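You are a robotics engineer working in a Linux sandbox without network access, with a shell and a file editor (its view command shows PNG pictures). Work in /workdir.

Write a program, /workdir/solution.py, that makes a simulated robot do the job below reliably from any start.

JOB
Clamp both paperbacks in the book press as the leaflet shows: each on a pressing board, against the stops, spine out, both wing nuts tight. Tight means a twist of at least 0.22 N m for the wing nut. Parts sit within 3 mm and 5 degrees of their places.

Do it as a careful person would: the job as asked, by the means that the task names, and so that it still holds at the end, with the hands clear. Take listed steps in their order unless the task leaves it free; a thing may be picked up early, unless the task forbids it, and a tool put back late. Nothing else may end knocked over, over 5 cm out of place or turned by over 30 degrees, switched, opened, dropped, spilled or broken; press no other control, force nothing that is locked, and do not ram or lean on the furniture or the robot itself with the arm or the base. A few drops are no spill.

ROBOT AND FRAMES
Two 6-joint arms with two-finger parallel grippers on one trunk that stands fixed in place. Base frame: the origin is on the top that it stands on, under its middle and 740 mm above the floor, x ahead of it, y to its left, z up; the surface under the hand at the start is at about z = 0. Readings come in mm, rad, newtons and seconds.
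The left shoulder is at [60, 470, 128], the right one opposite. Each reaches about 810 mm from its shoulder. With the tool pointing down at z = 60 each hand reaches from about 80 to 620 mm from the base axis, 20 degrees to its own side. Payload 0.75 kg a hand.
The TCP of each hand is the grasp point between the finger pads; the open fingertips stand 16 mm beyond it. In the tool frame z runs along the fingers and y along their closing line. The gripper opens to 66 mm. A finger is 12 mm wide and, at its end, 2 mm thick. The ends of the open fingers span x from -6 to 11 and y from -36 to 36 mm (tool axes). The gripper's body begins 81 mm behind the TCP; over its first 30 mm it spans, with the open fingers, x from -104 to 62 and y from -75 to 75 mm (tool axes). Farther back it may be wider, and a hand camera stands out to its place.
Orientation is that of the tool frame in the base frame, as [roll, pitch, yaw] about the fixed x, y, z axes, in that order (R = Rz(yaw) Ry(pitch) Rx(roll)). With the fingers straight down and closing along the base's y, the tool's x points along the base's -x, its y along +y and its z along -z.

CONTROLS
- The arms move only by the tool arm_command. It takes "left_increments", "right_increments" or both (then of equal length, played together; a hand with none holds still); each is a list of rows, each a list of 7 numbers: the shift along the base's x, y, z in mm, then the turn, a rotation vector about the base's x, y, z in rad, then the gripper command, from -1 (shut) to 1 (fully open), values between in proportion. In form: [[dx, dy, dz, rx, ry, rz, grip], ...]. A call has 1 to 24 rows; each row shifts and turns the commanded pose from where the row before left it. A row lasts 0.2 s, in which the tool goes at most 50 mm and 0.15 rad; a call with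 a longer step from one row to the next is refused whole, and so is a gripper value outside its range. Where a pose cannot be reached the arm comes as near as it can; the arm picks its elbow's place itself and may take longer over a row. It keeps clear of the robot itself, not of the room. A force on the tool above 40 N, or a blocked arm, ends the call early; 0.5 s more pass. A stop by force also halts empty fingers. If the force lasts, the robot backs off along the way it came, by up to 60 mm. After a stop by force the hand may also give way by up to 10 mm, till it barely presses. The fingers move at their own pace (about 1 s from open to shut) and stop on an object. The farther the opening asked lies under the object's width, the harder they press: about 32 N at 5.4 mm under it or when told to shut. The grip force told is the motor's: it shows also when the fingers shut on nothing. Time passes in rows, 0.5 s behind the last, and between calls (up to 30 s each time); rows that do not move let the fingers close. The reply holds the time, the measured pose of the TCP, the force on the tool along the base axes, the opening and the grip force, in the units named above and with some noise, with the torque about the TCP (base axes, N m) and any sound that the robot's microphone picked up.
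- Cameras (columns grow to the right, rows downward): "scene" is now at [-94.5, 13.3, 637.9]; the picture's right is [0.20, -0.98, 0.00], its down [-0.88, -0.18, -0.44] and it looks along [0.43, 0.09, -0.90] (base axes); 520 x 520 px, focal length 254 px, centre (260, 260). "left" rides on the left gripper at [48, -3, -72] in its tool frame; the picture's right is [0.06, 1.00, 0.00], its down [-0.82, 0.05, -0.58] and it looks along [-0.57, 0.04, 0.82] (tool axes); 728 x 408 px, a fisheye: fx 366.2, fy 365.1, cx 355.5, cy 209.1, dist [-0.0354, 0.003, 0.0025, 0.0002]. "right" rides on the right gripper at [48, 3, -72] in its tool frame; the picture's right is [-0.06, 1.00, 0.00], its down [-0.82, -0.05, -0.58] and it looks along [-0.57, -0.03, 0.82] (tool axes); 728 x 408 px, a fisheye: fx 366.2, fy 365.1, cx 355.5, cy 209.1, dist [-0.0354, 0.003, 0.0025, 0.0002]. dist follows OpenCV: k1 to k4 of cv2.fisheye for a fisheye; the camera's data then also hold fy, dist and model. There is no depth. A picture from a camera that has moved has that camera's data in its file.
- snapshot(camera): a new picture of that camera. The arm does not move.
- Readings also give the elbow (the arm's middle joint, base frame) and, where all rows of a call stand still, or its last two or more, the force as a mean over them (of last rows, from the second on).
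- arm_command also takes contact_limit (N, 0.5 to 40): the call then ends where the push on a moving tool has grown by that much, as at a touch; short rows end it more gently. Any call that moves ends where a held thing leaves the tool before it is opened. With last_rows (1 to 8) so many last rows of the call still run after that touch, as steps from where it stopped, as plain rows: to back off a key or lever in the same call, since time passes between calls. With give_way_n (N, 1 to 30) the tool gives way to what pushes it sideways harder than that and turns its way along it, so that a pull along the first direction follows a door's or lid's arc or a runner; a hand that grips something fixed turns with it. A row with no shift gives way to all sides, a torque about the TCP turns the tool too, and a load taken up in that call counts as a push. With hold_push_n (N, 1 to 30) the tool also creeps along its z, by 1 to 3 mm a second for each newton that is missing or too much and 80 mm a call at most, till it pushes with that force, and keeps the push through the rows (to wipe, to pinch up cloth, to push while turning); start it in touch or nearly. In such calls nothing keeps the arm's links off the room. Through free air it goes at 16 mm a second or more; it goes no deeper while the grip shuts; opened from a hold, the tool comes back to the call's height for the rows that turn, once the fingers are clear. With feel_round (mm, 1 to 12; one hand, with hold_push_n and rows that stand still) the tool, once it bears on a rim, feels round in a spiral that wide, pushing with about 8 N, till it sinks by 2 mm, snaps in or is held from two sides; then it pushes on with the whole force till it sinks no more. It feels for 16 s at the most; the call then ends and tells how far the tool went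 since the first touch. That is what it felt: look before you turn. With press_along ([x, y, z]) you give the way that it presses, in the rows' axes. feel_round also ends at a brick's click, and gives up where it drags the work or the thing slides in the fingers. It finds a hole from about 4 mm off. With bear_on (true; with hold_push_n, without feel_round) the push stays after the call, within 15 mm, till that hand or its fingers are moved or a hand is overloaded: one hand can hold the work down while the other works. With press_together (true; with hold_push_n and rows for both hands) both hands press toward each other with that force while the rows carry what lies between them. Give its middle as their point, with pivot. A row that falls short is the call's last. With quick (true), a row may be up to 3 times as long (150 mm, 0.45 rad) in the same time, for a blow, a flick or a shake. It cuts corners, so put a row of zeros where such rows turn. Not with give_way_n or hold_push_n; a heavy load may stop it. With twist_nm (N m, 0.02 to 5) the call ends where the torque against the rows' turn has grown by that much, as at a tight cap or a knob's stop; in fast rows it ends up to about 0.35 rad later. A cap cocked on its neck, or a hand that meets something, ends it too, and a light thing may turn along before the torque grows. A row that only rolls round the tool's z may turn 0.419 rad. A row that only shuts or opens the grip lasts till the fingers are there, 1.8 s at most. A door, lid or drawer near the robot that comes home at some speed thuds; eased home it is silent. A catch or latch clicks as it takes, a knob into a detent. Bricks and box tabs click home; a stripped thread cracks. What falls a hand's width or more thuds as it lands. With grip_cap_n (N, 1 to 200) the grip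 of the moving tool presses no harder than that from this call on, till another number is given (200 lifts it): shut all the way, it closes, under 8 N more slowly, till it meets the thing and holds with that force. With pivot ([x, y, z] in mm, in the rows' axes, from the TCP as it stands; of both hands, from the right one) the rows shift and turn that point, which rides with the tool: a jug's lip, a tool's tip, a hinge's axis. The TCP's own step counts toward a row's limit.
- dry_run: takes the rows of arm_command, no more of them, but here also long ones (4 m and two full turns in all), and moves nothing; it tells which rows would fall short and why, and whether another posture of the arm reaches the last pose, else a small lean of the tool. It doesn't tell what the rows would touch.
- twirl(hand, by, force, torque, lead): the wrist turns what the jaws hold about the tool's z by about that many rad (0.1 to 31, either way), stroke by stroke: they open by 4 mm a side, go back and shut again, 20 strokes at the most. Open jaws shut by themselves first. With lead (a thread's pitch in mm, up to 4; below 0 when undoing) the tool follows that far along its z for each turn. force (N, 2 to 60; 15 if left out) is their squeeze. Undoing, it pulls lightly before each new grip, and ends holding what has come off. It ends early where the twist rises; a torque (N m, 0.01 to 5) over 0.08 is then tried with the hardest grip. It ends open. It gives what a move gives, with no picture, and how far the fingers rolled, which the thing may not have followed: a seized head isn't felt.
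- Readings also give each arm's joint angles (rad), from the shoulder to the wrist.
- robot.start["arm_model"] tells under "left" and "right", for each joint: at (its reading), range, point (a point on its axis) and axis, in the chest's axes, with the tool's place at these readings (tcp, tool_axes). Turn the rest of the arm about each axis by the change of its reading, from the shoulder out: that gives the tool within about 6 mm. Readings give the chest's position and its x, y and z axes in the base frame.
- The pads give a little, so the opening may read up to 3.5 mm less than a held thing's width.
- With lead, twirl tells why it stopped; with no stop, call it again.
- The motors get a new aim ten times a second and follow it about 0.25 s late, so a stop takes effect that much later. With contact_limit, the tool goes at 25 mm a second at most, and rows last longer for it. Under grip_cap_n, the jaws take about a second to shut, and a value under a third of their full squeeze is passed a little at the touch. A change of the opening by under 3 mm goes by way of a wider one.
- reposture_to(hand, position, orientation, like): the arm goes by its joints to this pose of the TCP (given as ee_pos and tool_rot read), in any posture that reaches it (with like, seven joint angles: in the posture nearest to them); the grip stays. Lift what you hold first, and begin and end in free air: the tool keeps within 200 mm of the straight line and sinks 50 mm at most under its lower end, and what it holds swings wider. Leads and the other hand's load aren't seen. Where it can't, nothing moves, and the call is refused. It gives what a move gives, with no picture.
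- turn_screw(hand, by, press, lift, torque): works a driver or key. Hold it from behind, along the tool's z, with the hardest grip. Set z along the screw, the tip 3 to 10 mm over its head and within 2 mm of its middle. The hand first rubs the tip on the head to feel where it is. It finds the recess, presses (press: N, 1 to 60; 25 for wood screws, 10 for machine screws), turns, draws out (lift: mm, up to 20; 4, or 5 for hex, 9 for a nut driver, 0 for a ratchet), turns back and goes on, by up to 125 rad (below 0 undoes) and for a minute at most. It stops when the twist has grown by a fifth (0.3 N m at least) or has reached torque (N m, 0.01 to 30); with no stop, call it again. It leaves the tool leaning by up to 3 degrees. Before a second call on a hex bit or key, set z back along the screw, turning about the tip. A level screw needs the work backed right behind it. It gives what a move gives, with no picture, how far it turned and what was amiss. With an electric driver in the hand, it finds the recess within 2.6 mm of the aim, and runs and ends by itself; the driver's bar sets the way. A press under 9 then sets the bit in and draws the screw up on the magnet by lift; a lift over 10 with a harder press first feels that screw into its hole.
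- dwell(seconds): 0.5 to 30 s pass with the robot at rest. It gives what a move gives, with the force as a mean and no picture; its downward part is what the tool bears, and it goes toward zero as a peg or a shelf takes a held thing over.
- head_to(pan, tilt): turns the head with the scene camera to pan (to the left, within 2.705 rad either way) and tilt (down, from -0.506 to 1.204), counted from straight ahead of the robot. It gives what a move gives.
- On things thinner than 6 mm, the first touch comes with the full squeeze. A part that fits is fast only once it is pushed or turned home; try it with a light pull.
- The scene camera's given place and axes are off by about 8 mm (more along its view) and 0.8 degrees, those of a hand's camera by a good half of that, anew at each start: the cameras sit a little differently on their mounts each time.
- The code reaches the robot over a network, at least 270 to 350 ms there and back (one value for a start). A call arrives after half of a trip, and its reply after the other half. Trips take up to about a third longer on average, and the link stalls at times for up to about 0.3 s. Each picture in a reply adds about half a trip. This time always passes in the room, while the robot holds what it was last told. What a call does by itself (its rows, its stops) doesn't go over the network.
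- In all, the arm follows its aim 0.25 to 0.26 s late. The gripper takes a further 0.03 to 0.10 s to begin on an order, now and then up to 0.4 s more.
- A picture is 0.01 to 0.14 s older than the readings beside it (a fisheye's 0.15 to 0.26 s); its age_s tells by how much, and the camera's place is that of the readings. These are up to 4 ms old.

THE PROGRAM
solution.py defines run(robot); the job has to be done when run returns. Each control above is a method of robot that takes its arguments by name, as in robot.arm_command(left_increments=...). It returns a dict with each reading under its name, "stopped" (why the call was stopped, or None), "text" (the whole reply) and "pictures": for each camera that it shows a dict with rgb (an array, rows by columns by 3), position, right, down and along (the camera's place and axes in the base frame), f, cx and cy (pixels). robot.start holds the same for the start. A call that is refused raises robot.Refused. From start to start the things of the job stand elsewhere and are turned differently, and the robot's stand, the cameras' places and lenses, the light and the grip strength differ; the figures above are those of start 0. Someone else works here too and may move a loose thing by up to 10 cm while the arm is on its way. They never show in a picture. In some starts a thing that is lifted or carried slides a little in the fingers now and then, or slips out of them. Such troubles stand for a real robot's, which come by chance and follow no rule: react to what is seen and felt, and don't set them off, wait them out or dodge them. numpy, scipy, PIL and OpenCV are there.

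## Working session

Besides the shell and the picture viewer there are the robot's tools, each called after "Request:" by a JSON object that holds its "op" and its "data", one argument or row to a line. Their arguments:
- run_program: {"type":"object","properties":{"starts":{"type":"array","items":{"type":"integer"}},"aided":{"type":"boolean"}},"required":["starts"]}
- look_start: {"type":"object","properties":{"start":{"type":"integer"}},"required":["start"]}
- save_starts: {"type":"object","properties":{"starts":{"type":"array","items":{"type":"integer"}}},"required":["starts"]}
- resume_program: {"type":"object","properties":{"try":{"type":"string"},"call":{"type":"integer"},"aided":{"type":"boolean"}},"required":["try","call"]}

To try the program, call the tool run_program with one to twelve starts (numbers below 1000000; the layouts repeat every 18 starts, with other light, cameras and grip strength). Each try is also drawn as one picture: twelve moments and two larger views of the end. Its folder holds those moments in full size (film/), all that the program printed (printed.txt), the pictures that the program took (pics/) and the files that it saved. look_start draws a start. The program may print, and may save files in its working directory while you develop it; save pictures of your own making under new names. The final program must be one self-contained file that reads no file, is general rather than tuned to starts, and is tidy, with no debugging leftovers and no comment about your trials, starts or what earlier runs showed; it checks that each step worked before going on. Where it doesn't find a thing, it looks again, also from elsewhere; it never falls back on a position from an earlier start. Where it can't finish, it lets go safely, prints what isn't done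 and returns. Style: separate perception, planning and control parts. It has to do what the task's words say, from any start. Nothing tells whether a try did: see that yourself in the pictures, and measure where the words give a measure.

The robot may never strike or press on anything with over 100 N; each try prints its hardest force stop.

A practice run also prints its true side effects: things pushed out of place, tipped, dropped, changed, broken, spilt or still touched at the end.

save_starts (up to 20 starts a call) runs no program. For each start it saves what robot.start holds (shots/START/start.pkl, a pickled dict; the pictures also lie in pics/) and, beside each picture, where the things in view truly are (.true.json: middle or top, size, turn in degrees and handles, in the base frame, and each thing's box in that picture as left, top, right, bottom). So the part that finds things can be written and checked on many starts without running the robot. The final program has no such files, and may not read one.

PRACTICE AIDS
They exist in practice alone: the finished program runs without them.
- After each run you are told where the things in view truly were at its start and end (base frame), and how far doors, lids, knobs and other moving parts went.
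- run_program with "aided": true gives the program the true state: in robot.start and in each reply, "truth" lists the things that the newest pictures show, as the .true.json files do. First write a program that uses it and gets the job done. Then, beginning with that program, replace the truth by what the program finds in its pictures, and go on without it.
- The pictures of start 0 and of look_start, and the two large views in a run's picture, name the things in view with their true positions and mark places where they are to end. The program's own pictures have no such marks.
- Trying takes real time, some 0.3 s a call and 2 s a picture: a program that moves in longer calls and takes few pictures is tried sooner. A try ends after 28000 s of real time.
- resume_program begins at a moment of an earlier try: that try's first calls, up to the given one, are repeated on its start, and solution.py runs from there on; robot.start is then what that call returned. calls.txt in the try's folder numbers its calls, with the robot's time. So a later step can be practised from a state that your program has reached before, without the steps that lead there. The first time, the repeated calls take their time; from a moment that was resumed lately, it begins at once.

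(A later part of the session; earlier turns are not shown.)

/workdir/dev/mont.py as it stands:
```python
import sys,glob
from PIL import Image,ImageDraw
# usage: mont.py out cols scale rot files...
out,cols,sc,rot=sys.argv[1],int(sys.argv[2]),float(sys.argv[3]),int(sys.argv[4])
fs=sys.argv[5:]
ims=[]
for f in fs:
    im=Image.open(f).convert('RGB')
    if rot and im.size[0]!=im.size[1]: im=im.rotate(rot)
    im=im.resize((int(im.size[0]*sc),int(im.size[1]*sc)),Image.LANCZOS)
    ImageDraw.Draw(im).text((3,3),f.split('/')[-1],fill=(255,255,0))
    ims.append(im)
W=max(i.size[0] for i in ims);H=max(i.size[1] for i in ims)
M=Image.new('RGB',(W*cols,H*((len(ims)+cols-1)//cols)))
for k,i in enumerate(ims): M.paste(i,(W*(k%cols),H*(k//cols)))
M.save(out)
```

Request:
{"op": "run_program", "data": {
  "starts": [0,2,4,5,7,9,10,11,14,15,16,17],
  "aided": true
}}

```text
start 0: the program ran to its end; ended at 585 s after 132 calls; force stops 1, the hardest at 40 N; side effects: none; picture: runs/044_start0/film.png
truly, at the start (base frame, mm): press base middle [178.0, 136.0, 67.0], turned -178.0 degrees; pressing board middle [237.0, 388.0, 27.0], turned -94.0 degrees; green paperback middle [348.0, -121.0, 61.0], turned -93.0 degrees; pressing board middle [355.0, 379.0, 27.0], turned -94.0 degrees; pink paperback middle [345.0, -176.0, 61.0], turned -93.0 degrees; press platen middle [201.0, -199.0, 43.0], turned -93.0 degrees; wing nut middle [300.0, -273.0, 20.0], turned 11.0 degrees; wing nut middle [396.0, -305.0, 20.0], turned -133.0 degrees; press parts holder middle [289.0, -204.0, 15.0], turned -93.0 degrees; book press leaflet middle [556.0, -6.0, 133.0], turned -93.0 degrees; chalk packet middle [630.0, -385.0, 70.0], turned -93.0 degrees; eraser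 packet middle [630.0, -385.0, 42.0], turned -88.0 degrees; staple packet middle [630.0, -385.0, 14.0], turned -91.0 degrees; book pocket packet middle [610.0, -505.0, 85.0], turned -88.0 degrees; board rest middle [296.0, 384.0, 11.0], turned -94.0 degrees; carbon paper packet middle [610.0, -505.0, 51.0], turned -91.0 degrees
truly, at the end (base frame, mm): press base middle [178.0, 136.0, 67.0], turned -178.0 degrees; pressing board middle [-81.0, 291.0, 5.0], turned -179.0 degrees; green paperback middle [348.0, -121.0, 61.0], turned -93.0 degrees; pressing board middle [355.0, 379.0, 27.0], turned -94.0 degrees; pink paperback middle [345.0, -176.0, 61.0], turned -93.0 degrees; press platen middle [201.0, -199.0, 43.0], turned -93.0 degrees; wing nut middle [300.0, -273.0, 20.0], turned 11.0 degrees; wing nut middle [396.0, -305.0, 20.0], turned -133.0 degrees; board rest middle [296.0, 384.0, 11.0], turned -94.0 degrees; drawing pin packet middle [630.0, 525.0, 70.0], turned -91.0 degrees; price tag packet middle [610.0, 645.0, 85.0], turned -86.0 degrees; book pocket packet middle [610.0, -505.0, 85.0], turned -88.0 degrees; press parts holder middle [289.0, -204.0, 15.0], turned -93.0 degrees; paper clip packet middle [630.0, 525.0, 42.0], turned -86.0 degrees; index card packet middle [610.0, 645.0, 51.0], turned -93.0 degrees; carbon paper packet middle [610.0, -505.0, 51.0], turned -91.0 degrees
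Trouble: the board swings in the fingers.
Trouble: the left hand has no free way.
Trouble: the left hand has no free way.
Trouble: the left hand has no free way.
Trouble: the left hand has no free way.
Trouble: the left hand has no free way.
Trouble: the left hand has no free way.
Trouble: the left hand has no free way.
board False

start 2: the program ran to its end; ended at 510 s after 194 calls; force stops 0; side effects: none; picture: runs/044_start2/film.png
truly, at the start (base frame, mm): press base middle [314.0, 143.0, 67.0], turned 16.0 degrees; pressing board middle [314.0, 445.0, 27.0], turned -90.0 degrees; green paperback middle [408.0, -69.0, 61.0], turned -90.0 degrees; pressing board middle [432.0, 445.0, 27.0], turned -90.0 degrees; pink paperback middle [409.0, -124.0, 61.0], turned -90.0 degrees; press platen middle [176.0, -183.0, 26.0], turned 97.0 degrees; wing nut middle [393.0, -184.0, 20.0], turned 78.0 degrees; wing nut middle [488.0, -191.0, 20.0], turned -136.0 degrees; press parts holder middle [354.0, -154.0, 15.0], turned -89.0 degrees; book press leaflet middle [619.0, 101.0, 133.0], turned -91.0 degrees
truly, at the end (base frame, mm): press base middle [314.0, 143.0, 67.0], turned 16.0 degrees; pressing board middle [313.0, 143.0, 55.0], turned 17.0 degrees; green paperback middle [316.0, 138.0, 69.0], turned -71.0 degrees; pressing board middle [432.0, 445.0, 27.0], turned -90.0 degrees; pink paperback middle [409.0, -124.0, 61.0], turned -90.0 degrees; press platen middle [176.0, -184.0, 26.0], turned 97.0 degrees; wing nut middle [393.0, -185.0, 20.0], turned 78.0 degrees; wing nut middle [488.0, -192.0, 20.0], turned -136.0 degrees; board rest middle [373.0, 445.0, 11.0], turned -90.0 degrees
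Trouble: the left hand was stopped in row 10 (left hand): the held thing left the tool; the commanded pose is now the measured one.
Trouble: the board swings in the fingers.
board True
book True False

start 4: the program ran to its end; ended at 796 s after 225 calls; force stops 0; side effects: none; picture: runs/044_start4/film.png
truly, at the start (base frame, mm): press base middle [237.0, 135.0, 67.0], turned 177.0 degrees; pressing board middle [288.0, 472.0, 27.0], turned -108.0 degrees; green paperback middle [409.0, -79.0, 61.0], turned -91.0 degrees; pressing board middle [400.0, 435.0, 27.0], turned -108.0 degrees; pink paperback middle [408.0, -134.0, 61.0], turned -91.0 degrees; press platen middle [265.0, -162.0, 43.0], turned -91.0 degrees; wing nut middle [340.0, -220.0, 20.0], turned 61.0 degrees; wing nut middle [619.0, -202.0, 12.0], turned 177.0 degrees; press parts holder middle [353.0, -163.0, 15.0], turned -91.0 degrees; book press leaflet middle [615.0, 143.0, 133.0], turned -90.0 degrees; board rest middle [344.0, 454.0, 11.0], turned -108.0 degrees; chalk packet middle [680.0, -335.0, 70.0], turned -93.0 degrees; eraser packet middle [680.0, -335.0, 42.0], turned -88.0 degrees
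truly, at the end (base frame, mm): press base middle [237.0, 135.0, 67.0], turned 177.0 degrees; pressing board middle [288.0, 472.0, 27.0], turned -108.0 degrees; green paperback middle [410.0, -27.0, 29.0], turned 89.0 degrees; pressing board middle [236.0, 135.0, 55.0], turned -4.0 degrees; pink paperback middle [409.0, -137.0, 61.0], turned -91.0 degrees; press platen middle [265.0, -164.0, 43.0], turned -92.0 degrees; wing nut middle [340.0, -223.0, 20.0], turned 60.0 degrees; wing nut middle [619.0, -202.0, 12.0], turned 177.0 degrees; board rest middle [344.0, 454.0, 11.0], turned -108.0 degrees; book pocket packet middle [660.0, -455.0, 85.0], turned -88.0 degrees
Trouble: the board swings in the fingers.
board True
Trouble: the right hand was made to drop it.
Trouble: no hand can bring the green paperback to its place.
Trouble: no hand can bring the green paperback to its place.
Trouble: no hand can bring the green paperback to its place.
Trouble: no hand can bring the green paperback to its place.
Trouble: no hand can bring the green paperback to its place.
Trouble: no hand can bring the green paperback to its place.
Trouble: no hand can bring the green paperback to its place.
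book False True

start 5: the program ran to its end; ended at 592 s after 217 calls; force stops 0; side effects: none; picture: runs/044_start5/film.png
truly, at the start (base frame, mm): press base middle [365.0, 19.0, 67.0], turned -169.0 degrees; pressing board middle [268.0, 424.0, 27.0], turned -116.0 degrees; green paperback middle [410.0, -135.0, 61.0], turned -90.0 degrees; pressing board middle [373.0, 372.0, 27.0], turned -116.0 degrees; pink paperback middle [410.0, -190.0, 61.0], turned -90.0 degrees; press platen middle [267.0, -220.0, 43.0], turned -90.0 degrees; wing nut middle [370.0, -323.0, 20.0], turned 33.0 degrees; wing nut middle [547.0, -304.0, 12.0], turned -75.0 degrees; press parts holder middle [355.0, -220.0, 15.0], turned -90.0 degrees; book press leaflet middle [614.0, 57.0, 133.0], turned -90.0 degrees; book pocket packet middle [660.0, -505.0, 85.0], turned -88.0 degrees; chalk packet middle [680.0, -385.0, 70.0], turned -93.0 degrees; eraser packet middle [680.0, -385.0, 42.0], turned -88.0 degrees; carbon paper packet middle [660.0, -505.0, 51.0], turned -91.0 degrees; staple packet middle [680.0, -385.0, 14.0], turned -91.0 degrees; receipt slip packet middle [660.0, -505.0, 17.0], turned -86.0 degrees
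truly, at the end (base frame, mm): press base middle [365.0, 19.0, 67.0], turned -169.0 degrees; pressing board middle [365.0, 18.0, 55.0], turned -169.0 degrees; green paperback middle [364.0, 25.0, 69.0], turned 100.0 degrees; pressing board middle [373.0, 372.0, 27.0], turned -116.0 degrees; pink paperback middle [410.0, -190.0, 61.0], turned -90.0 degrees; press platen middle [267.0, -220.0, 43.0], turned -90.0 degrees; wing nut middle [370.0, -323.0, 20.0], turned 33.0 degrees; wing nut middle [547.0, -304.0, 12.0], turned -75.0 degrees; board rest middle [320.0, 398.0, 11.0], turned -116.0 degrees; press parts holder middle [355.0, -220.0, 15.0], turned -90.0 degrees
Trouble: the board swings in the fingers.
board True
Trouble: the left hand was made to drop it.
book True True

start 7: the program ran to its end; ended at 618 s after 223 calls; force stops 0; side effects: none; picture: runs/044_start7/film.png
truly, at the start (base frame, mm): press base middle [238.0, 77.0, 67.0], turned -21.0 degrees; pressing board middle [277.0, 488.0, 27.0], turned -127.0 degrees; green paperback middle [410.0, -85.0, 61.0], turned -90.0 degrees; pressing board middle [371.0, 416.0, 27.0], turned -127.0 degrees; pink paperback middle [410.0, -140.0, 61.0], turned -90.0 degrees; press platen middle [267.0, -170.0, 43.0], turned -90.0 degrees; wing nut middle [373.0, -268.0, 20.0], turned 86.0 degrees; wing nut middle [418.0, -261.0, 20.0], turned -51.0 degrees; press parts holder middle [355.0, -170.0, 15.0], turned -90.0 degrees; book press leaflet middle [600.0, 180.0, 133.0], turned -89.0 degrees; board rest middle [324.0, 452.0, 11.0], turned -127.0 degrees
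truly, at the end (base frame, mm): press base middle [238.0, 77.0, 67.0], turned -21.0 degrees; pressing board middle [277.0, 488.0, 27.0], turned -127.0 degrees; green paperback middle [235.0, 72.0, 69.0], turned -113.0 degrees; pressing board middle [237.0, 77.0, 55.0], turned 159.0 degrees; pink paperback middle [410.0, -140.0, 61.0], turned -90.0 degrees; press platen middle [267.0, -170.0, 43.0], turned -90.0 degrees; wing nut middle [373.0, -268.0, 20.0], turned 86.0 degrees; wing nut middle [418.0, -261.0, 20.0], turned -51.0 degrees; board rest middle [324.0, 452.0, 11.0], turned -127.0 degrees
Trouble: the board swings in the fingers.
board True
Trouble: the right hand was made to drop it.
book True True

start 9: the program ran to its end; ended at 745 s after 228 calls; force stops 0; side effects: none; picture: runs/044_start9/film.png
truly, at the start (base frame, mm): press base middle [327.0, 36.0, 67.0], turned -121.0 degrees; pressing board middle [220.0, 325.0, 27.0], turned -85.0 degrees; green paperback middle [410.0, -185.0, 61.0], turned -90.0 degrees; pressing board middle [338.0, 336.0, 27.0], turned -85.0 degrees; pink paperback middle [410.0, -240.0, 61.0], turned -90.0 degrees; press platen middle [173.0, -245.0, 26.0], turned -101.0 degrees; wing nut middle [387.0, -373.0, 20.0], turned 136.0 degrees; wing nut middle [495.0, -334.0, 20.0], turned -56.0 degrees; press parts holder middle [356.0, -270.0, 15.0], turned -90.0 degrees; board rest middle [279.0, 330.0, 11.0], turned -85.0 degrees
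truly, at the end (base frame, mm): press base middle [327.0, 36.0, 67.0], turned -121.0 degrees; pressing board middle [326.0, 36.0, 55.0], turned -122.0 degrees; green paperback middle [250.0, -270.0, 41.0], turned 160.0 degrees; pressing board middle [338.0, 336.0, 27.0], turned -85.0 degrees; pink paperback middle [411.0, -240.0, 61.0], turned -90.0 degrees; press platen middle [169.0, -243.0, 26.0], turned -103.0 degrees; wing nut middle [387.0, -373.0, 20.0], turned 136.0 degrees; wing nut middle [495.0, -334.0, 20.0], turned -56.0 degrees; board rest middle [279.0, 330.0, 11.0], turned -85.0 degrees; press parts holder middle [356.0, -270.0, 15.0], turned -90.0 degrees; book pocket packet middle [660.0, -555.0, 85.0], turned -88.0 degrees
Trouble: the board swings in the fingers.
board True
Trouble: the right hand was made to drop it.
Trouble: no hand can bring the green paperback to its place.
Trouble: no hand can bring the green paperback to its place.
Trouble: no hand can bring the green paperback to its place.
Trouble: no hand can bring the green paperback to its place.
Trouble: no hand can bring the green paperback to its place.
Trouble: no hand can bring the green paperback to its place.
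Trouble: no hand can bring the green paperback to its place.
book False True

start 10: the program ran to its end; ended at 900 s after 250 calls; force stops 0; side effects: none; picture: runs/044_start10/film.png
truly, at the start (base frame, mm): press base middle [249.0, 82.0, 67.0], turned 0.0 degrees; pressing board middle [240.0, 328.0, 27.0], turned -98.0 degrees; green paperback middle [410.0, -85.0, 61.0], turned -90.0 degrees; pressing board middle [356.0, 312.0, 27.0], turned -98.0 degrees; pink paperback middle [410.0, -140.0, 61.0], turned -90.0 degrees; press platen middle [267.0, -170.0, 43.0], turned -90.0 degrees; wing nut middle [344.0, -260.0, 20.0], turned -113.0 degrees; wing nut middle [484.0, -271.0, 20.0], turned 144.0 degrees; press parts holder middle [355.0, -170.0, 15.0], turned -90.0 degrees; book press leaflet middle [580.0, 232.0, 133.0], turned -83.0 degrees; board rest middle [298.0, 320.0, 11.0], turned -98.0 degrees; chalk packet middle [680.0, -335.0, 70.0], turned -93.0 degrees; eraser packet middle [680.0, -335.0, 42.0], turned -88.0 degrees; book pocket packet middle [660.0, -455.0, 85.0], turned -88.0 degrees; staple packet middle [680.0, -335.0, 14.0], turned -91.0 degrees; carbon paper packet middle [660.0, -455.0, 51.0], turned -91.0 degrees
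truly, at the end (base frame, mm): press base middle [248.0, 77.0, 67.0], turned 2.0 degrees; pressing board middle [240.0, 328.0, 27.0], turned -98.0 degrees; green paperback middle [363.0, -27.0, 38.0], turned 90.0 degrees; pressing board middle [249.0, 77.0, 55.0], turned 2.0 degrees; pink paperback middle [410.0, -140.0, 61.0], turned -90.0 degrees; press platen middle [265.0, -171.0, 43.0], turned -88.0 degrees; wing nut middle [344.0, -260.0, 20.0], turned -113.0 degrees; board rest middle [298.0, 320.0, 11.0], turned -98.0 degrees
Trouble: the board swings in the fingers.
board True
Trouble: the right hand was made to drop it.
Trouble: no hand can bring the green paperback to its place.
Trouble: no hand can bring the green paperback to its place.
Trouble: no hand can bring the green paperback to its place.
Trouble: no hand can bring the green paperback to its place.
Trouble: no hand can bring the green paperback to its place.
Trouble: no hand can bring the green paperback to its place.
Trouble: no hand can bring the green paperback to its place.
book False True

start 11: the program ran to its end; ended at 686 s after 237 calls; force stops 0; side effects: none; picture: runs/044_start11/film.png
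truly, at the start (base frame, mm): press base middle [319.0, 94.0, 67.0], turned 175.0 degrees; pressing board middle [290.0, 391.0, 27.0], turned -68.0 degrees; green paperback middle [406.0, -69.0, 61.0], turned -90.0 degrees; pressing board middle [399.0, 436.0, 27.0], turned -68.0 degrees; pink paperback middle [406.0, -124.0, 61.0], turned -90.0 degrees; press platen middle [407.0, -304.0, 26.0], turned -180.0 degrees; wing nut middle [342.0, -204.0, 20.0], turned 10.0 degrees; wing nut middle [521.0, -218.0, 7.0], turned -104.0 degrees; press parts holder middle [351.0, -154.0, 15.0], turned -90.0 degrees; book press leaflet middle [616.0, 159.0, 133.0], turned -92.0 degrees; board rest middle [344.0, 414.0, 11.0], turned -68.0 degrees; chalk packet middle [680.0, -335.0, 70.0], turned -93.0 degrees
truly, at the end (base frame, mm): press base middle [319.0, 94.0, 67.0], turned 175.0 degrees; pressing board middle [290.0, 391.0, 27.0], turned -67.0 degrees; green paperback middle [321.0, 99.0, 69.0], turned 87.0 degrees; pressing board middle [320.0, 95.0, 55.0], turned -5.0 degrees; pink paperback middle [406.0, -124.0, 61.0], turned -90.0 degrees; press platen middle [407.0, -304.0, 26.0], turned -180.0 degrees; wing nut middle [342.0, -204.0, 20.0], turned 10.0 degrees; wing nut middle [521.0, -218.0, 7.0], turned -104.0 degrees; board rest middle [344.0, 414.0, 11.0], turned -68.0 degrees
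Trouble: the board swings in the fingers.
board True
Trouble: the left hand was made to drop it.
book True True

start 14: the program ran to its end; ended at 578 s after 134 calls; force stops 0; side effects: none; picture: runs/044_start14/film.png
truly, at the start (base frame, mm): press base middle [194.0, 126.0, 67.0], turned -172.0 degrees; pressing board middle [220.0, 398.0, 27.0], turned -89.0 degrees; green paperback middle [354.0, -82.0, 61.0], turned -92.0 degrees; pressing board middle [338.0, 399.0, 27.0], turned -89.0 degrees; pink paperback middle [352.0, -137.0, 61.0], turned -92.0 degrees; press platen middle [208.0, -161.0, 43.0], turned -92.0 degrees; wing nut middle [309.0, -225.0, 20.0], turned -92.0 degrees; wing nut middle [418.0, -200.0, 20.0], turned -93.0 degrees; press parts holder middle [296.0, -164.0, 15.0], turned -92.0 degrees; book press leaflet middle [534.0, 194.0, 133.0], turned -85.0 degrees; board rest middle [279.0, 398.0, 11.0], turned -89.0 degrees; chalk packet middle [630.0, -335.0, 70.0], turned -93.0 degrees; eraser packet middle [630.0, -335.0, 42.0], turned -88.0 degrees; staple packet middle [630.0, -335.0, 14.0], turned -91.0 degrees; book pocket packet middle [610.0, -455.0, 85.0], turned -88.0 degrees
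truly, at the end (base frame, mm): press base middle [194.0, 126.0, 67.0], turned -172.0 degrees; pressing board middle [3.0, 258.0, 5.0], turned -6.0 degrees; green paperback middle [354.0, -82.0, 61.0], turned -92.0 degrees; pressing board middle [338.0, 399.0, 27.0], turned -89.0 degrees; pink paperback middle [352.0, -137.0, 61.0], turned -92.0 degrees; press platen middle [208.0, -161.0, 43.0], turned -92.0 degrees; wing nut middle [309.0, -225.0, 20.0], turned -92.0 degrees; wing nut middle [418.0, -200.0, 20.0], turned -93.0 degrees; board rest middle [279.0, 398.0, 11.0], turned -89.0 degrees; book pocket packet middle [610.0, -455.0, 85.0], turned -88.0 degrees; carbon paper packet middle [610.0, -455.0, 51.0], turned -91.0 degrees; drawing pin packet middle [630.0, 575.0, 70.0], turned -91.0 degrees; price tag packet middle [610.0, 695.0, 85.0], turned -86.0 degrees
Trouble: the board swings in the fingers.
Trouble: the left hand has no free way.
Trouble: the left hand has no free way.
Trouble: the left hand has no free way.
Trouble: the left hand has no free way.
Trouble: the left hand has no free way.
Trouble: the left hand has no free way.
Trouble: the left hand has no free way.
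board False

start 15: the program ran to its end; ended at 896 s after 231 calls; force stops 0; side effects: none; picture: runs/044_start15/film.png
truly, at the start (base frame, mm): press base middle [229.0, 105.0, 67.0], turned 28.0 degrees; pressing board middle [277.0, 433.0, 27.0], turned -76.0 degrees; green paperback middle [410.0, -85.0, 61.0], turned -90.0 degrees; pressing board middle [392.0, 461.0, 27.0], turned -76.0 degrees; pink paperback middle [410.0, -140.0, 61.0], turned -90.0 degrees; press platen middle [267.0, -170.0, 43.0], turned -90.0 degrees; wing nut middle [355.0, -204.0, 20.0], turned 68.0 degrees; wing nut middle [477.0, -198.0, 20.0], turned 35.0 degrees; book press leaflet middle [612.0, 133.0, 133.0], turned -90.0 degrees; press parts holder middle [355.0, -170.0, 15.0], turned -90.0 degrees; board rest middle [334.0, 447.0, 11.0], turned -76.0 degrees
truly, at the end (base frame, mm): press base middle [229.0, 105.0, 67.0], turned 28.0 degrees; pressing board middle [277.0, 433.0, 27.0], turned -76.0 degrees; green paperback middle [270.0, 26.0, 39.0], turned 118.0 degrees; pressing board middle [229.0, 106.0, 55.0], turned -152.0 degrees; pink paperback middle [410.0, -140.0, 61.0], turned -90.0 degrees; press platen middle [267.0, -170.0, 43.0], turned -90.0 degrees; wing nut middle [355.0, -204.0, 20.0], turned 68.0 degrees; wing nut middle [477.0, -198.0, 20.0], turned 35.0 degrees; board rest middle [334.0, 447.0, 11.0], turned -76.0 degrees
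Trouble: the board swings in the fingers.
board True
Trouble: the right hand was made to drop it.
Trouble: no hand can bring the green paperback to its place.
Trouble: no hand can bring the green paperback to its place.
Trouble: no hand can bring the green paperback to its place.
Trouble: no hand can bring the green paperback to its place.
Trouble: no hand can bring the green paperback to its place.
Trouble: no hand can bring the green paperback to its place.
Trouble: no hand can bring the green paperback to its place.
book False True

start 16: the program ran to its end; ended at 594 s after 211 calls; force stops 0; side effects: none; picture: runs/044_start16/film.png
truly, at the start (base frame, mm): press base middle [345.0, 138.0, 67.0], turned -101.0 degrees; pressing board middle [283.0, 466.0, 27.0], turned -102.0 degrees; green paperback middle [410.0, -85.0, 61.0], turned -90.0 degrees; pressing board middle [398.0, 442.0, 27.0], turned -102.0 degrees; pink paperback middle [410.0, -140.0, 61.0], turned -90.0 degrees; press platen middle [267.0, -170.0, 43.0], turned -90.0 degrees; wing nut middle [353.0, -207.0, 20.0], turned 144.0 degrees; wing nut middle [474.0, -241.0, 20.0], turned -54.0 degrees; press parts holder middle [355.0, -170.0, 15.0], turned -90.0 degrees; book press leaflet middle [615.0, 79.0, 133.0], turned -89.0 degrees; board rest middle [341.0, 454.0, 11.0], turned -102.0 degrees; chalk packet middle [680.0, -335.0, 70.0], turned -93.0 degrees
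truly, at the end (base frame, mm): press base middle [345.0, 138.0, 67.0], turned -101.0 degrees; pressing board middle [283.0, 466.0, 27.0], turned -102.0 degrees; green paperback middle [340.0, 141.0, 69.0], turned -139.0 degrees; pressing board middle [344.0, 138.0, 55.0], turned -101.0 degrees; pink paperback middle [410.0, -139.0, 61.0], turned -90.0 degrees; press platen middle [267.0, -170.0, 43.0], turned -90.0 degrees; wing nut middle [353.0, -207.0, 20.0], turned 144.0 degrees; wing nut middle [474.0, -241.0, 20.0], turned -54.0 degrees; board rest middle [341.0, 454.0, 11.0], turned -102.0 degrees
Trouble: the board swings in the fingers.
board True
Trouble: the right hand was made to drop it.
book True True

start 17: the program ran to its end; ended at 500 s after 141 calls; force stops 0; side effects: press board is still touched; picture: runs/044_start17/film.png
truly, at the start (base frame, mm): press base middle [361.0, 16.0, 67.0], turned -10.0 degrees; pressing board middle [277.0, 266.0, 27.0], turned -57.0 degrees; green paperback middle [410.0, -135.0, 61.0], turned -90.0 degrees; pressing board middle [376.0, 330.0, 27.0], turned -57.0 degrees; pink paperback middle [410.0, -190.0, 61.0], turned -90.0 degrees; press platen middle [267.0, -220.0, 43.0], turned -90.0 degrees; wing nut middle [370.0, -280.0, 20.0], turned -90.0 degrees; wing nut middle [484.0, -269.0, 20.0], turned -136.0 degrees; press parts holder middle [355.0, -220.0, 15.0], turned -90.0 degrees; book press leaflet middle [621.0, 43.0, 133.0], turned -88.0 degrees; board rest middle [326.0, 298.0, 11.0], turned -57.0 degrees; chalk packet middle [680.0, -385.0, 70.0], turned -93.0 degrees; eraser packet middle [680.0, -385.0, 42.0], turned -88.0 degrees; book pocket packet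 middle [660.0, -505.0, 85.0], turned -88.0 degrees; staple packet middle [680.0, -385.0, 14.0], turned -91.0 degrees; carbon paper packet middle [660.0, -505.0, 51.0], turned -91.0 degrees
truly, at the end (base frame, mm): press base middle [361.0, 16.0, 67.0], turned -10.0 degrees; pressing board middle [198.0, 350.0, 57.0], turned -49.0 degrees; green paperback middle [410.0, -135.0, 61.0], turned -90.0 degrees; pressing board middle [376.0, 330.0, 27.0], turned -57.0 degrees; pink paperback middle [410.0, -190.0, 61.0], turned -90.0 degrees; press platen middle [267.0, -220.0, 43.0], turned -90.0 degrees; wing nut middle [370.0, -280.0, 20.0], turned -90.0 degrees; wing nut middle [484.0, -269.0, 20.0], turned -136.0 degrees; board rest middle [326.0, 298.0, 11.0], turned -57.0 degrees; press parts holder middle [355.0, -220.0, 15.0], turned -90.0 degrees; book pocket packet middle [660.0, -505.0, 85.0], turned -88.0 degrees
Trouble: the pressing board slipped out.
Trouble: no hand can bring the pressing board to its place.
Trouble: no hand can bring the pressing board to its place.
Trouble: no hand can bring the pressing board to its place.
Trouble: no hand can bring the pressing board to its place.
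Trouble: no hand can bring the pressing board to its place.
Trouble: no hand can bring the pressing board to its place.
Trouble: no hand can bring the pressing board to its place.
board False
```

```bash
cd /workdir; for s in 0 14 17; do echo == $s; grep -E "SWUNG|PRINT|PLAN|NOROUTE|STOPPED|EXAMINE|hold " runs/044_start$s/log.txt | cut -c1-190 | head -16; done; for s in 4 9 10 15; do echo == $s; grep -A400 DROPPED runs/044_start$s/log.txt | grep -E "DROPPED|SCOOP|SLIDE|EXAMINE" | cut -c1-170 | head -7; done; python dev/mont.py /tmp/v.png 3 0.95 0 $(for s in 4 9 10 15 17 0; do ls runs/044_start$s/pics/*_scene.png | tail -1; done)
```

```text
== 0
[ 26] PLAN pressing board places 0 0.0s ('left', 'grasp', [2], 'final', array([ 179.6,  137.3,   56. ,    0.1,    0. , -177.2]))
[ 38] hold left at [241.7 478.5  72.3]  F [  2.2  -0.2 -11.6] T [ 0.09 -0.4  -0.01] gap 39.5 32.0
[ 42] SWUNG {'at': 0.3839628735694126, 'n': 3, 'cap': 4.452239274887568} [265.5 404.8 273.9]
[ 46] PRINT Trouble: the board swings in the fingers.
[ 48] hold left at [ 91.1 132.5 384.9]  F [ -1.6  16.3 -18.5] T [-0.4  -0.13  0.05] gap 39.6 30.8
[ 57] PLAN pressing board places 0 0.1s ('left', 'grasp', [], 'final', array([-20., 210.,   8.,   0.,   0.,  60.]))
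[ 57] NOROUTE left 0.26 [-78.2 109.3 256.5]
[ 57] NOROUTE left 0.00 [-78.2 109.3 256.5]
[ 57] PRINT Trouble: the left hand has no free way.
[ 59] hold left at [268.9 496.8 326.5]  F [ -7.7  -1.1 -12.2] T [ 0.15 -0.39  0.05] gap 39.6 31.0
[ 66] PLAN pressing board places 0 0.1s ('left', 'grasp', [], 'final', array([-20., 210.,   8.,   0.,   0.,  60.]))
[ 66] NOROUTE left 0.26 [-78.2 109.3 256.5]
[ 66] NOROUTE left 0.00 [-78.2 109.3 256.5]
[ 66] PRINT Trouble: the left hand has no free way.
[ 68] hold left at [268.5 499.1 324.6]  F [ -7.4  -1.1 -10.4] T [ 0.06 -0.23  0.01] gap 39.6 30.6
[ 75] PLAN pressing board places 0 0.1s ('left', 'grasp', [], 'final', array([-20., 210.,   8.,   0.,   0.,  60.]))
== 14
[ 28] PLAN pressing board places 0 0.1s ('left', 'grasp', [3], 'final', array([ 196.4,  123.5,   56. ,   -0.1,   -0.1, -172.5]))
[ 42] hold left at [224.5 305.7  79.3]  F [ -1.6  -2.  -10.6] T [-0.44 -0.29  0.08] gap 39.5 33.5
[ 46] SWUNG {'at': 0.7639524808083127, 'n': 6, 'cap': 5.179947514513759} [133.2 129.3 319.6]
[ 49] PRINT Trouble: the board swings in the fingers.
[ 51] hold left at [107.4 113.2 382.3]  F [ -1.4  17.1 -20.9] T [-0.37 -0.14 -0.01] gap 39.4 31.7
[ 60] PLAN pressing board places 0 0.1s ('left', 'grasp', [], 'final', array([ 10., 210.,   0.,   0.,   0.,  60.]))
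[ 60] NOROUTE left 0.26 [-48.2 109.3 252.6]
[ 60] NOROUTE left 0.00 [-48.2 109.3 252.6]
[ 60] PRINT Trouble: the left hand has no free way.
[ 62] hold left at [269.2 498.4 326.2]  F [ -7.6  -0.1 -12.4] T [-0.01 -0.44 -0.05] gap 39.4 32.2
[ 69] PLAN pressing board places 0 0.1s ('left', 'grasp', [], 'final', array([ 10., 210.,   0.,   0.,   0.,  60.]))
[ 69] NOROUTE left 0.26 [-48.2 109.3 252.6]
[ 69] NOROUTE left 0.00 [-48.2 109.3 252.6]
[ 69] PRINT Trouble: the left hand has no free way.
[ 71] hold left at [268.4 497.3 324.8]  F [ -7.5  -0.3 -13.2] T [ 0.02 -0.38 -0.01] gap 39.4 31.5
[ 78] PLAN pressing board places 0 0.1s ('left', 'grasp', [], 'final', array([ 10., 210.,   0.,   0.,   0.,  60.]))
== 17
[ 29] PLAN pressing board places 0 0.0s ('left', 'grasp', [1], 'final', array([357.8,  14.5,  55.8,   0. ,   0.1, -10.1]))
[ 44] hold left at [227.4 338.4  76.7]  F [  1.9  -2.8 -11.6] T [-0.14 -0.34 -0.03] gap 39.6 32.9
[ 48] STOPPED arm_command stopped in row 6 (left hand): the held thing left the tool; the commanded pose is now the measured one
[ 48] SWUNG {'at': 0.14870076832912488, 'n': 6, 'cap': 3.7665468186695485} [233.8 324.3 269.1]
[ 49] PRINT Trouble: the pressing board slipped out.
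[ 59] PLAN pressing board places 0 0.1s None
[ 61] PLAN pressing board places 344 0.1s None
[ 64] EXAMINE [329.5 300.    3.9] [('press', [195, 354, 61], -49, '-0.39 0.92'), ('press', [375, 331, 23], -58, '0.00 1.00')]
[ 64] PRINT Trouble: no hand can bring the pressing board to its place.
[ 71] PLAN pressing board places 0 0.0s None
[ 73] PLAN pressing board places 346 0.1s None
[ 75] EXAMINE [193.8 354.   60.3] [('press', [194, 352, 61], 130, '0.39 0.92'), ('press', [376, 331, 23], -58, '0.00 1.00')]
[ 75] PRINT Trouble: no hand can bring the pressing board to its place.
[ 82] PLAN pressing board places 0 0.1s None
[ 84] PLAN pressing board places 350 0.1s None
[ 86] EXAMINE [193.8 352.8  60.8] [('press', [194, 351, 61], 130, '0.39 0.92'), ('press', [376, 330, 24], -58, '0.00 1.00')]
== 4
[135] DROPPED green paperback near [ 442.8 -176.   284.4]
[147] EXAMINE [364.  -50.8  61.1] [('green', [412, -31, 29], -172, '0.06 0.96')]
[150] SCOOP [411.5 -31.6  28.5] None
[152] EXAMINE [411.5 -31.6  28.5] [('green', [411, -30, 28], -172, '0.06 0.95')]
[161] SCOOP [411.7 -31.4  28.5] None
[163] EXAMINE [411.7 -31.4  28.5] [('green', [411, -30, 28], -172, '0.06 0.95')]
[172] SCOOP [411.8 -31.1  28.6] None
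== 9
[137] DROPPED green paperback near [ 168.4 -250.7  301. ]
[150] EXAMINE [ 241.8 -267.3   56.5] [('green', [247, -272, 41], -147, '0.14 -0.97')]
[153] SCOOP [ 246.6 -272.8   42. ] None
[155] EXAMINE [ 246.6 -272.8   42. ] [('green', [247, -273, 41], -147, '0.14 -0.97')]
[164] SCOOP [ 246.9 -272.4   42.3] None
[166] EXAMINE [ 246.9 -272.4   42.3] [('green', [248, -272, 42], -147, '0.14 -0.97')]
[175] SCOOP [ 247.  -272.    42.7] None
== 10
[157] DROPPED green paperback near [ 314.5 -172.3  291.8]
[172] EXAMINE [384.6 -51.4  60.3] [('green', [361, -30, 39], -153, '0.03 1.00')]
[175] SCOOP [361.  -29.8  38.9] None
[177] EXAMINE [361.  -29.8  38.9] [('green', [363, -31, 39], -153, '0.03 1.00')]
[186] SCOOP [361.9 -29.8  38.3] None
[188] EXAMINE [361.9 -29.8  38.3] [('green', [363, -31, 38], -153, '0.03 1.00')]
[197] SCOOP [362.1 -29.7  37.8] None
== 15
[138] DROPPED green paperback near [277.3  12.1 205. ]
[151] EXAMINE [276.5  20.8  52.2] []
[153] EXAMINE [276.5  20.8  52.2] [('green', [268, 28, 38], 28, '0.01 -0.82')]
[156] SCOOP [269.5  26.9  38.4] None
[158] EXAMINE [269.5  26.9  38.4] [('green', [269, 26, 40], 27, '-0.02 -0.81')]
[167] SCOOP [268.7  26.   39.6] None
[169] EXAMINE [268.7  26.   39.6] [('green', [269, 26, 39], 27, '-0.02 -0.81')]
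```

View /tmp/v.png

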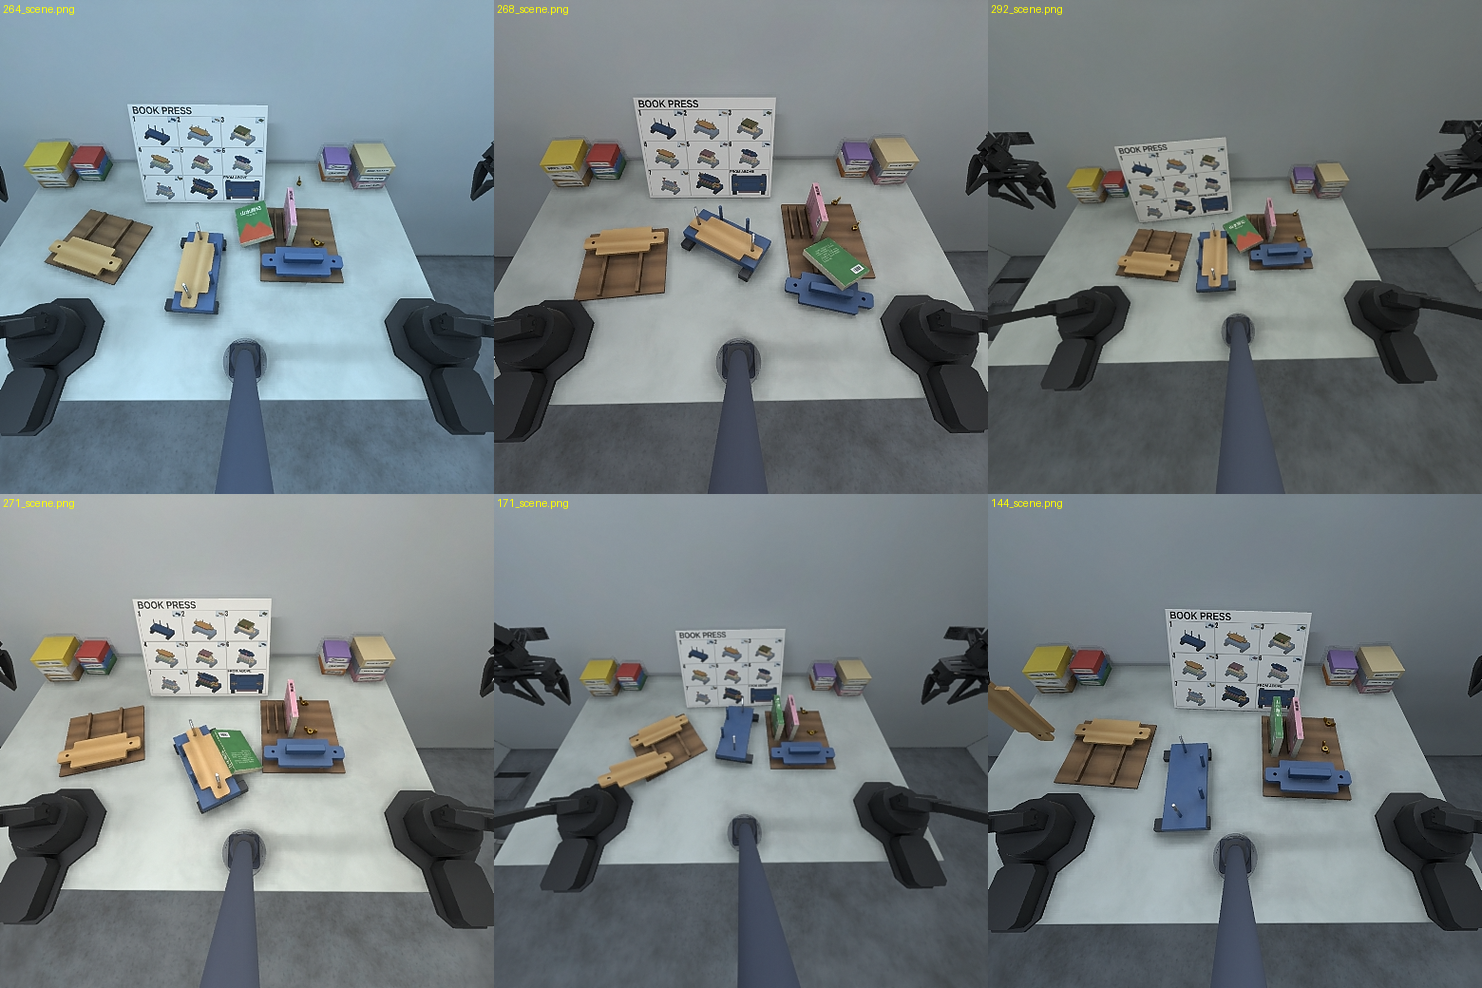

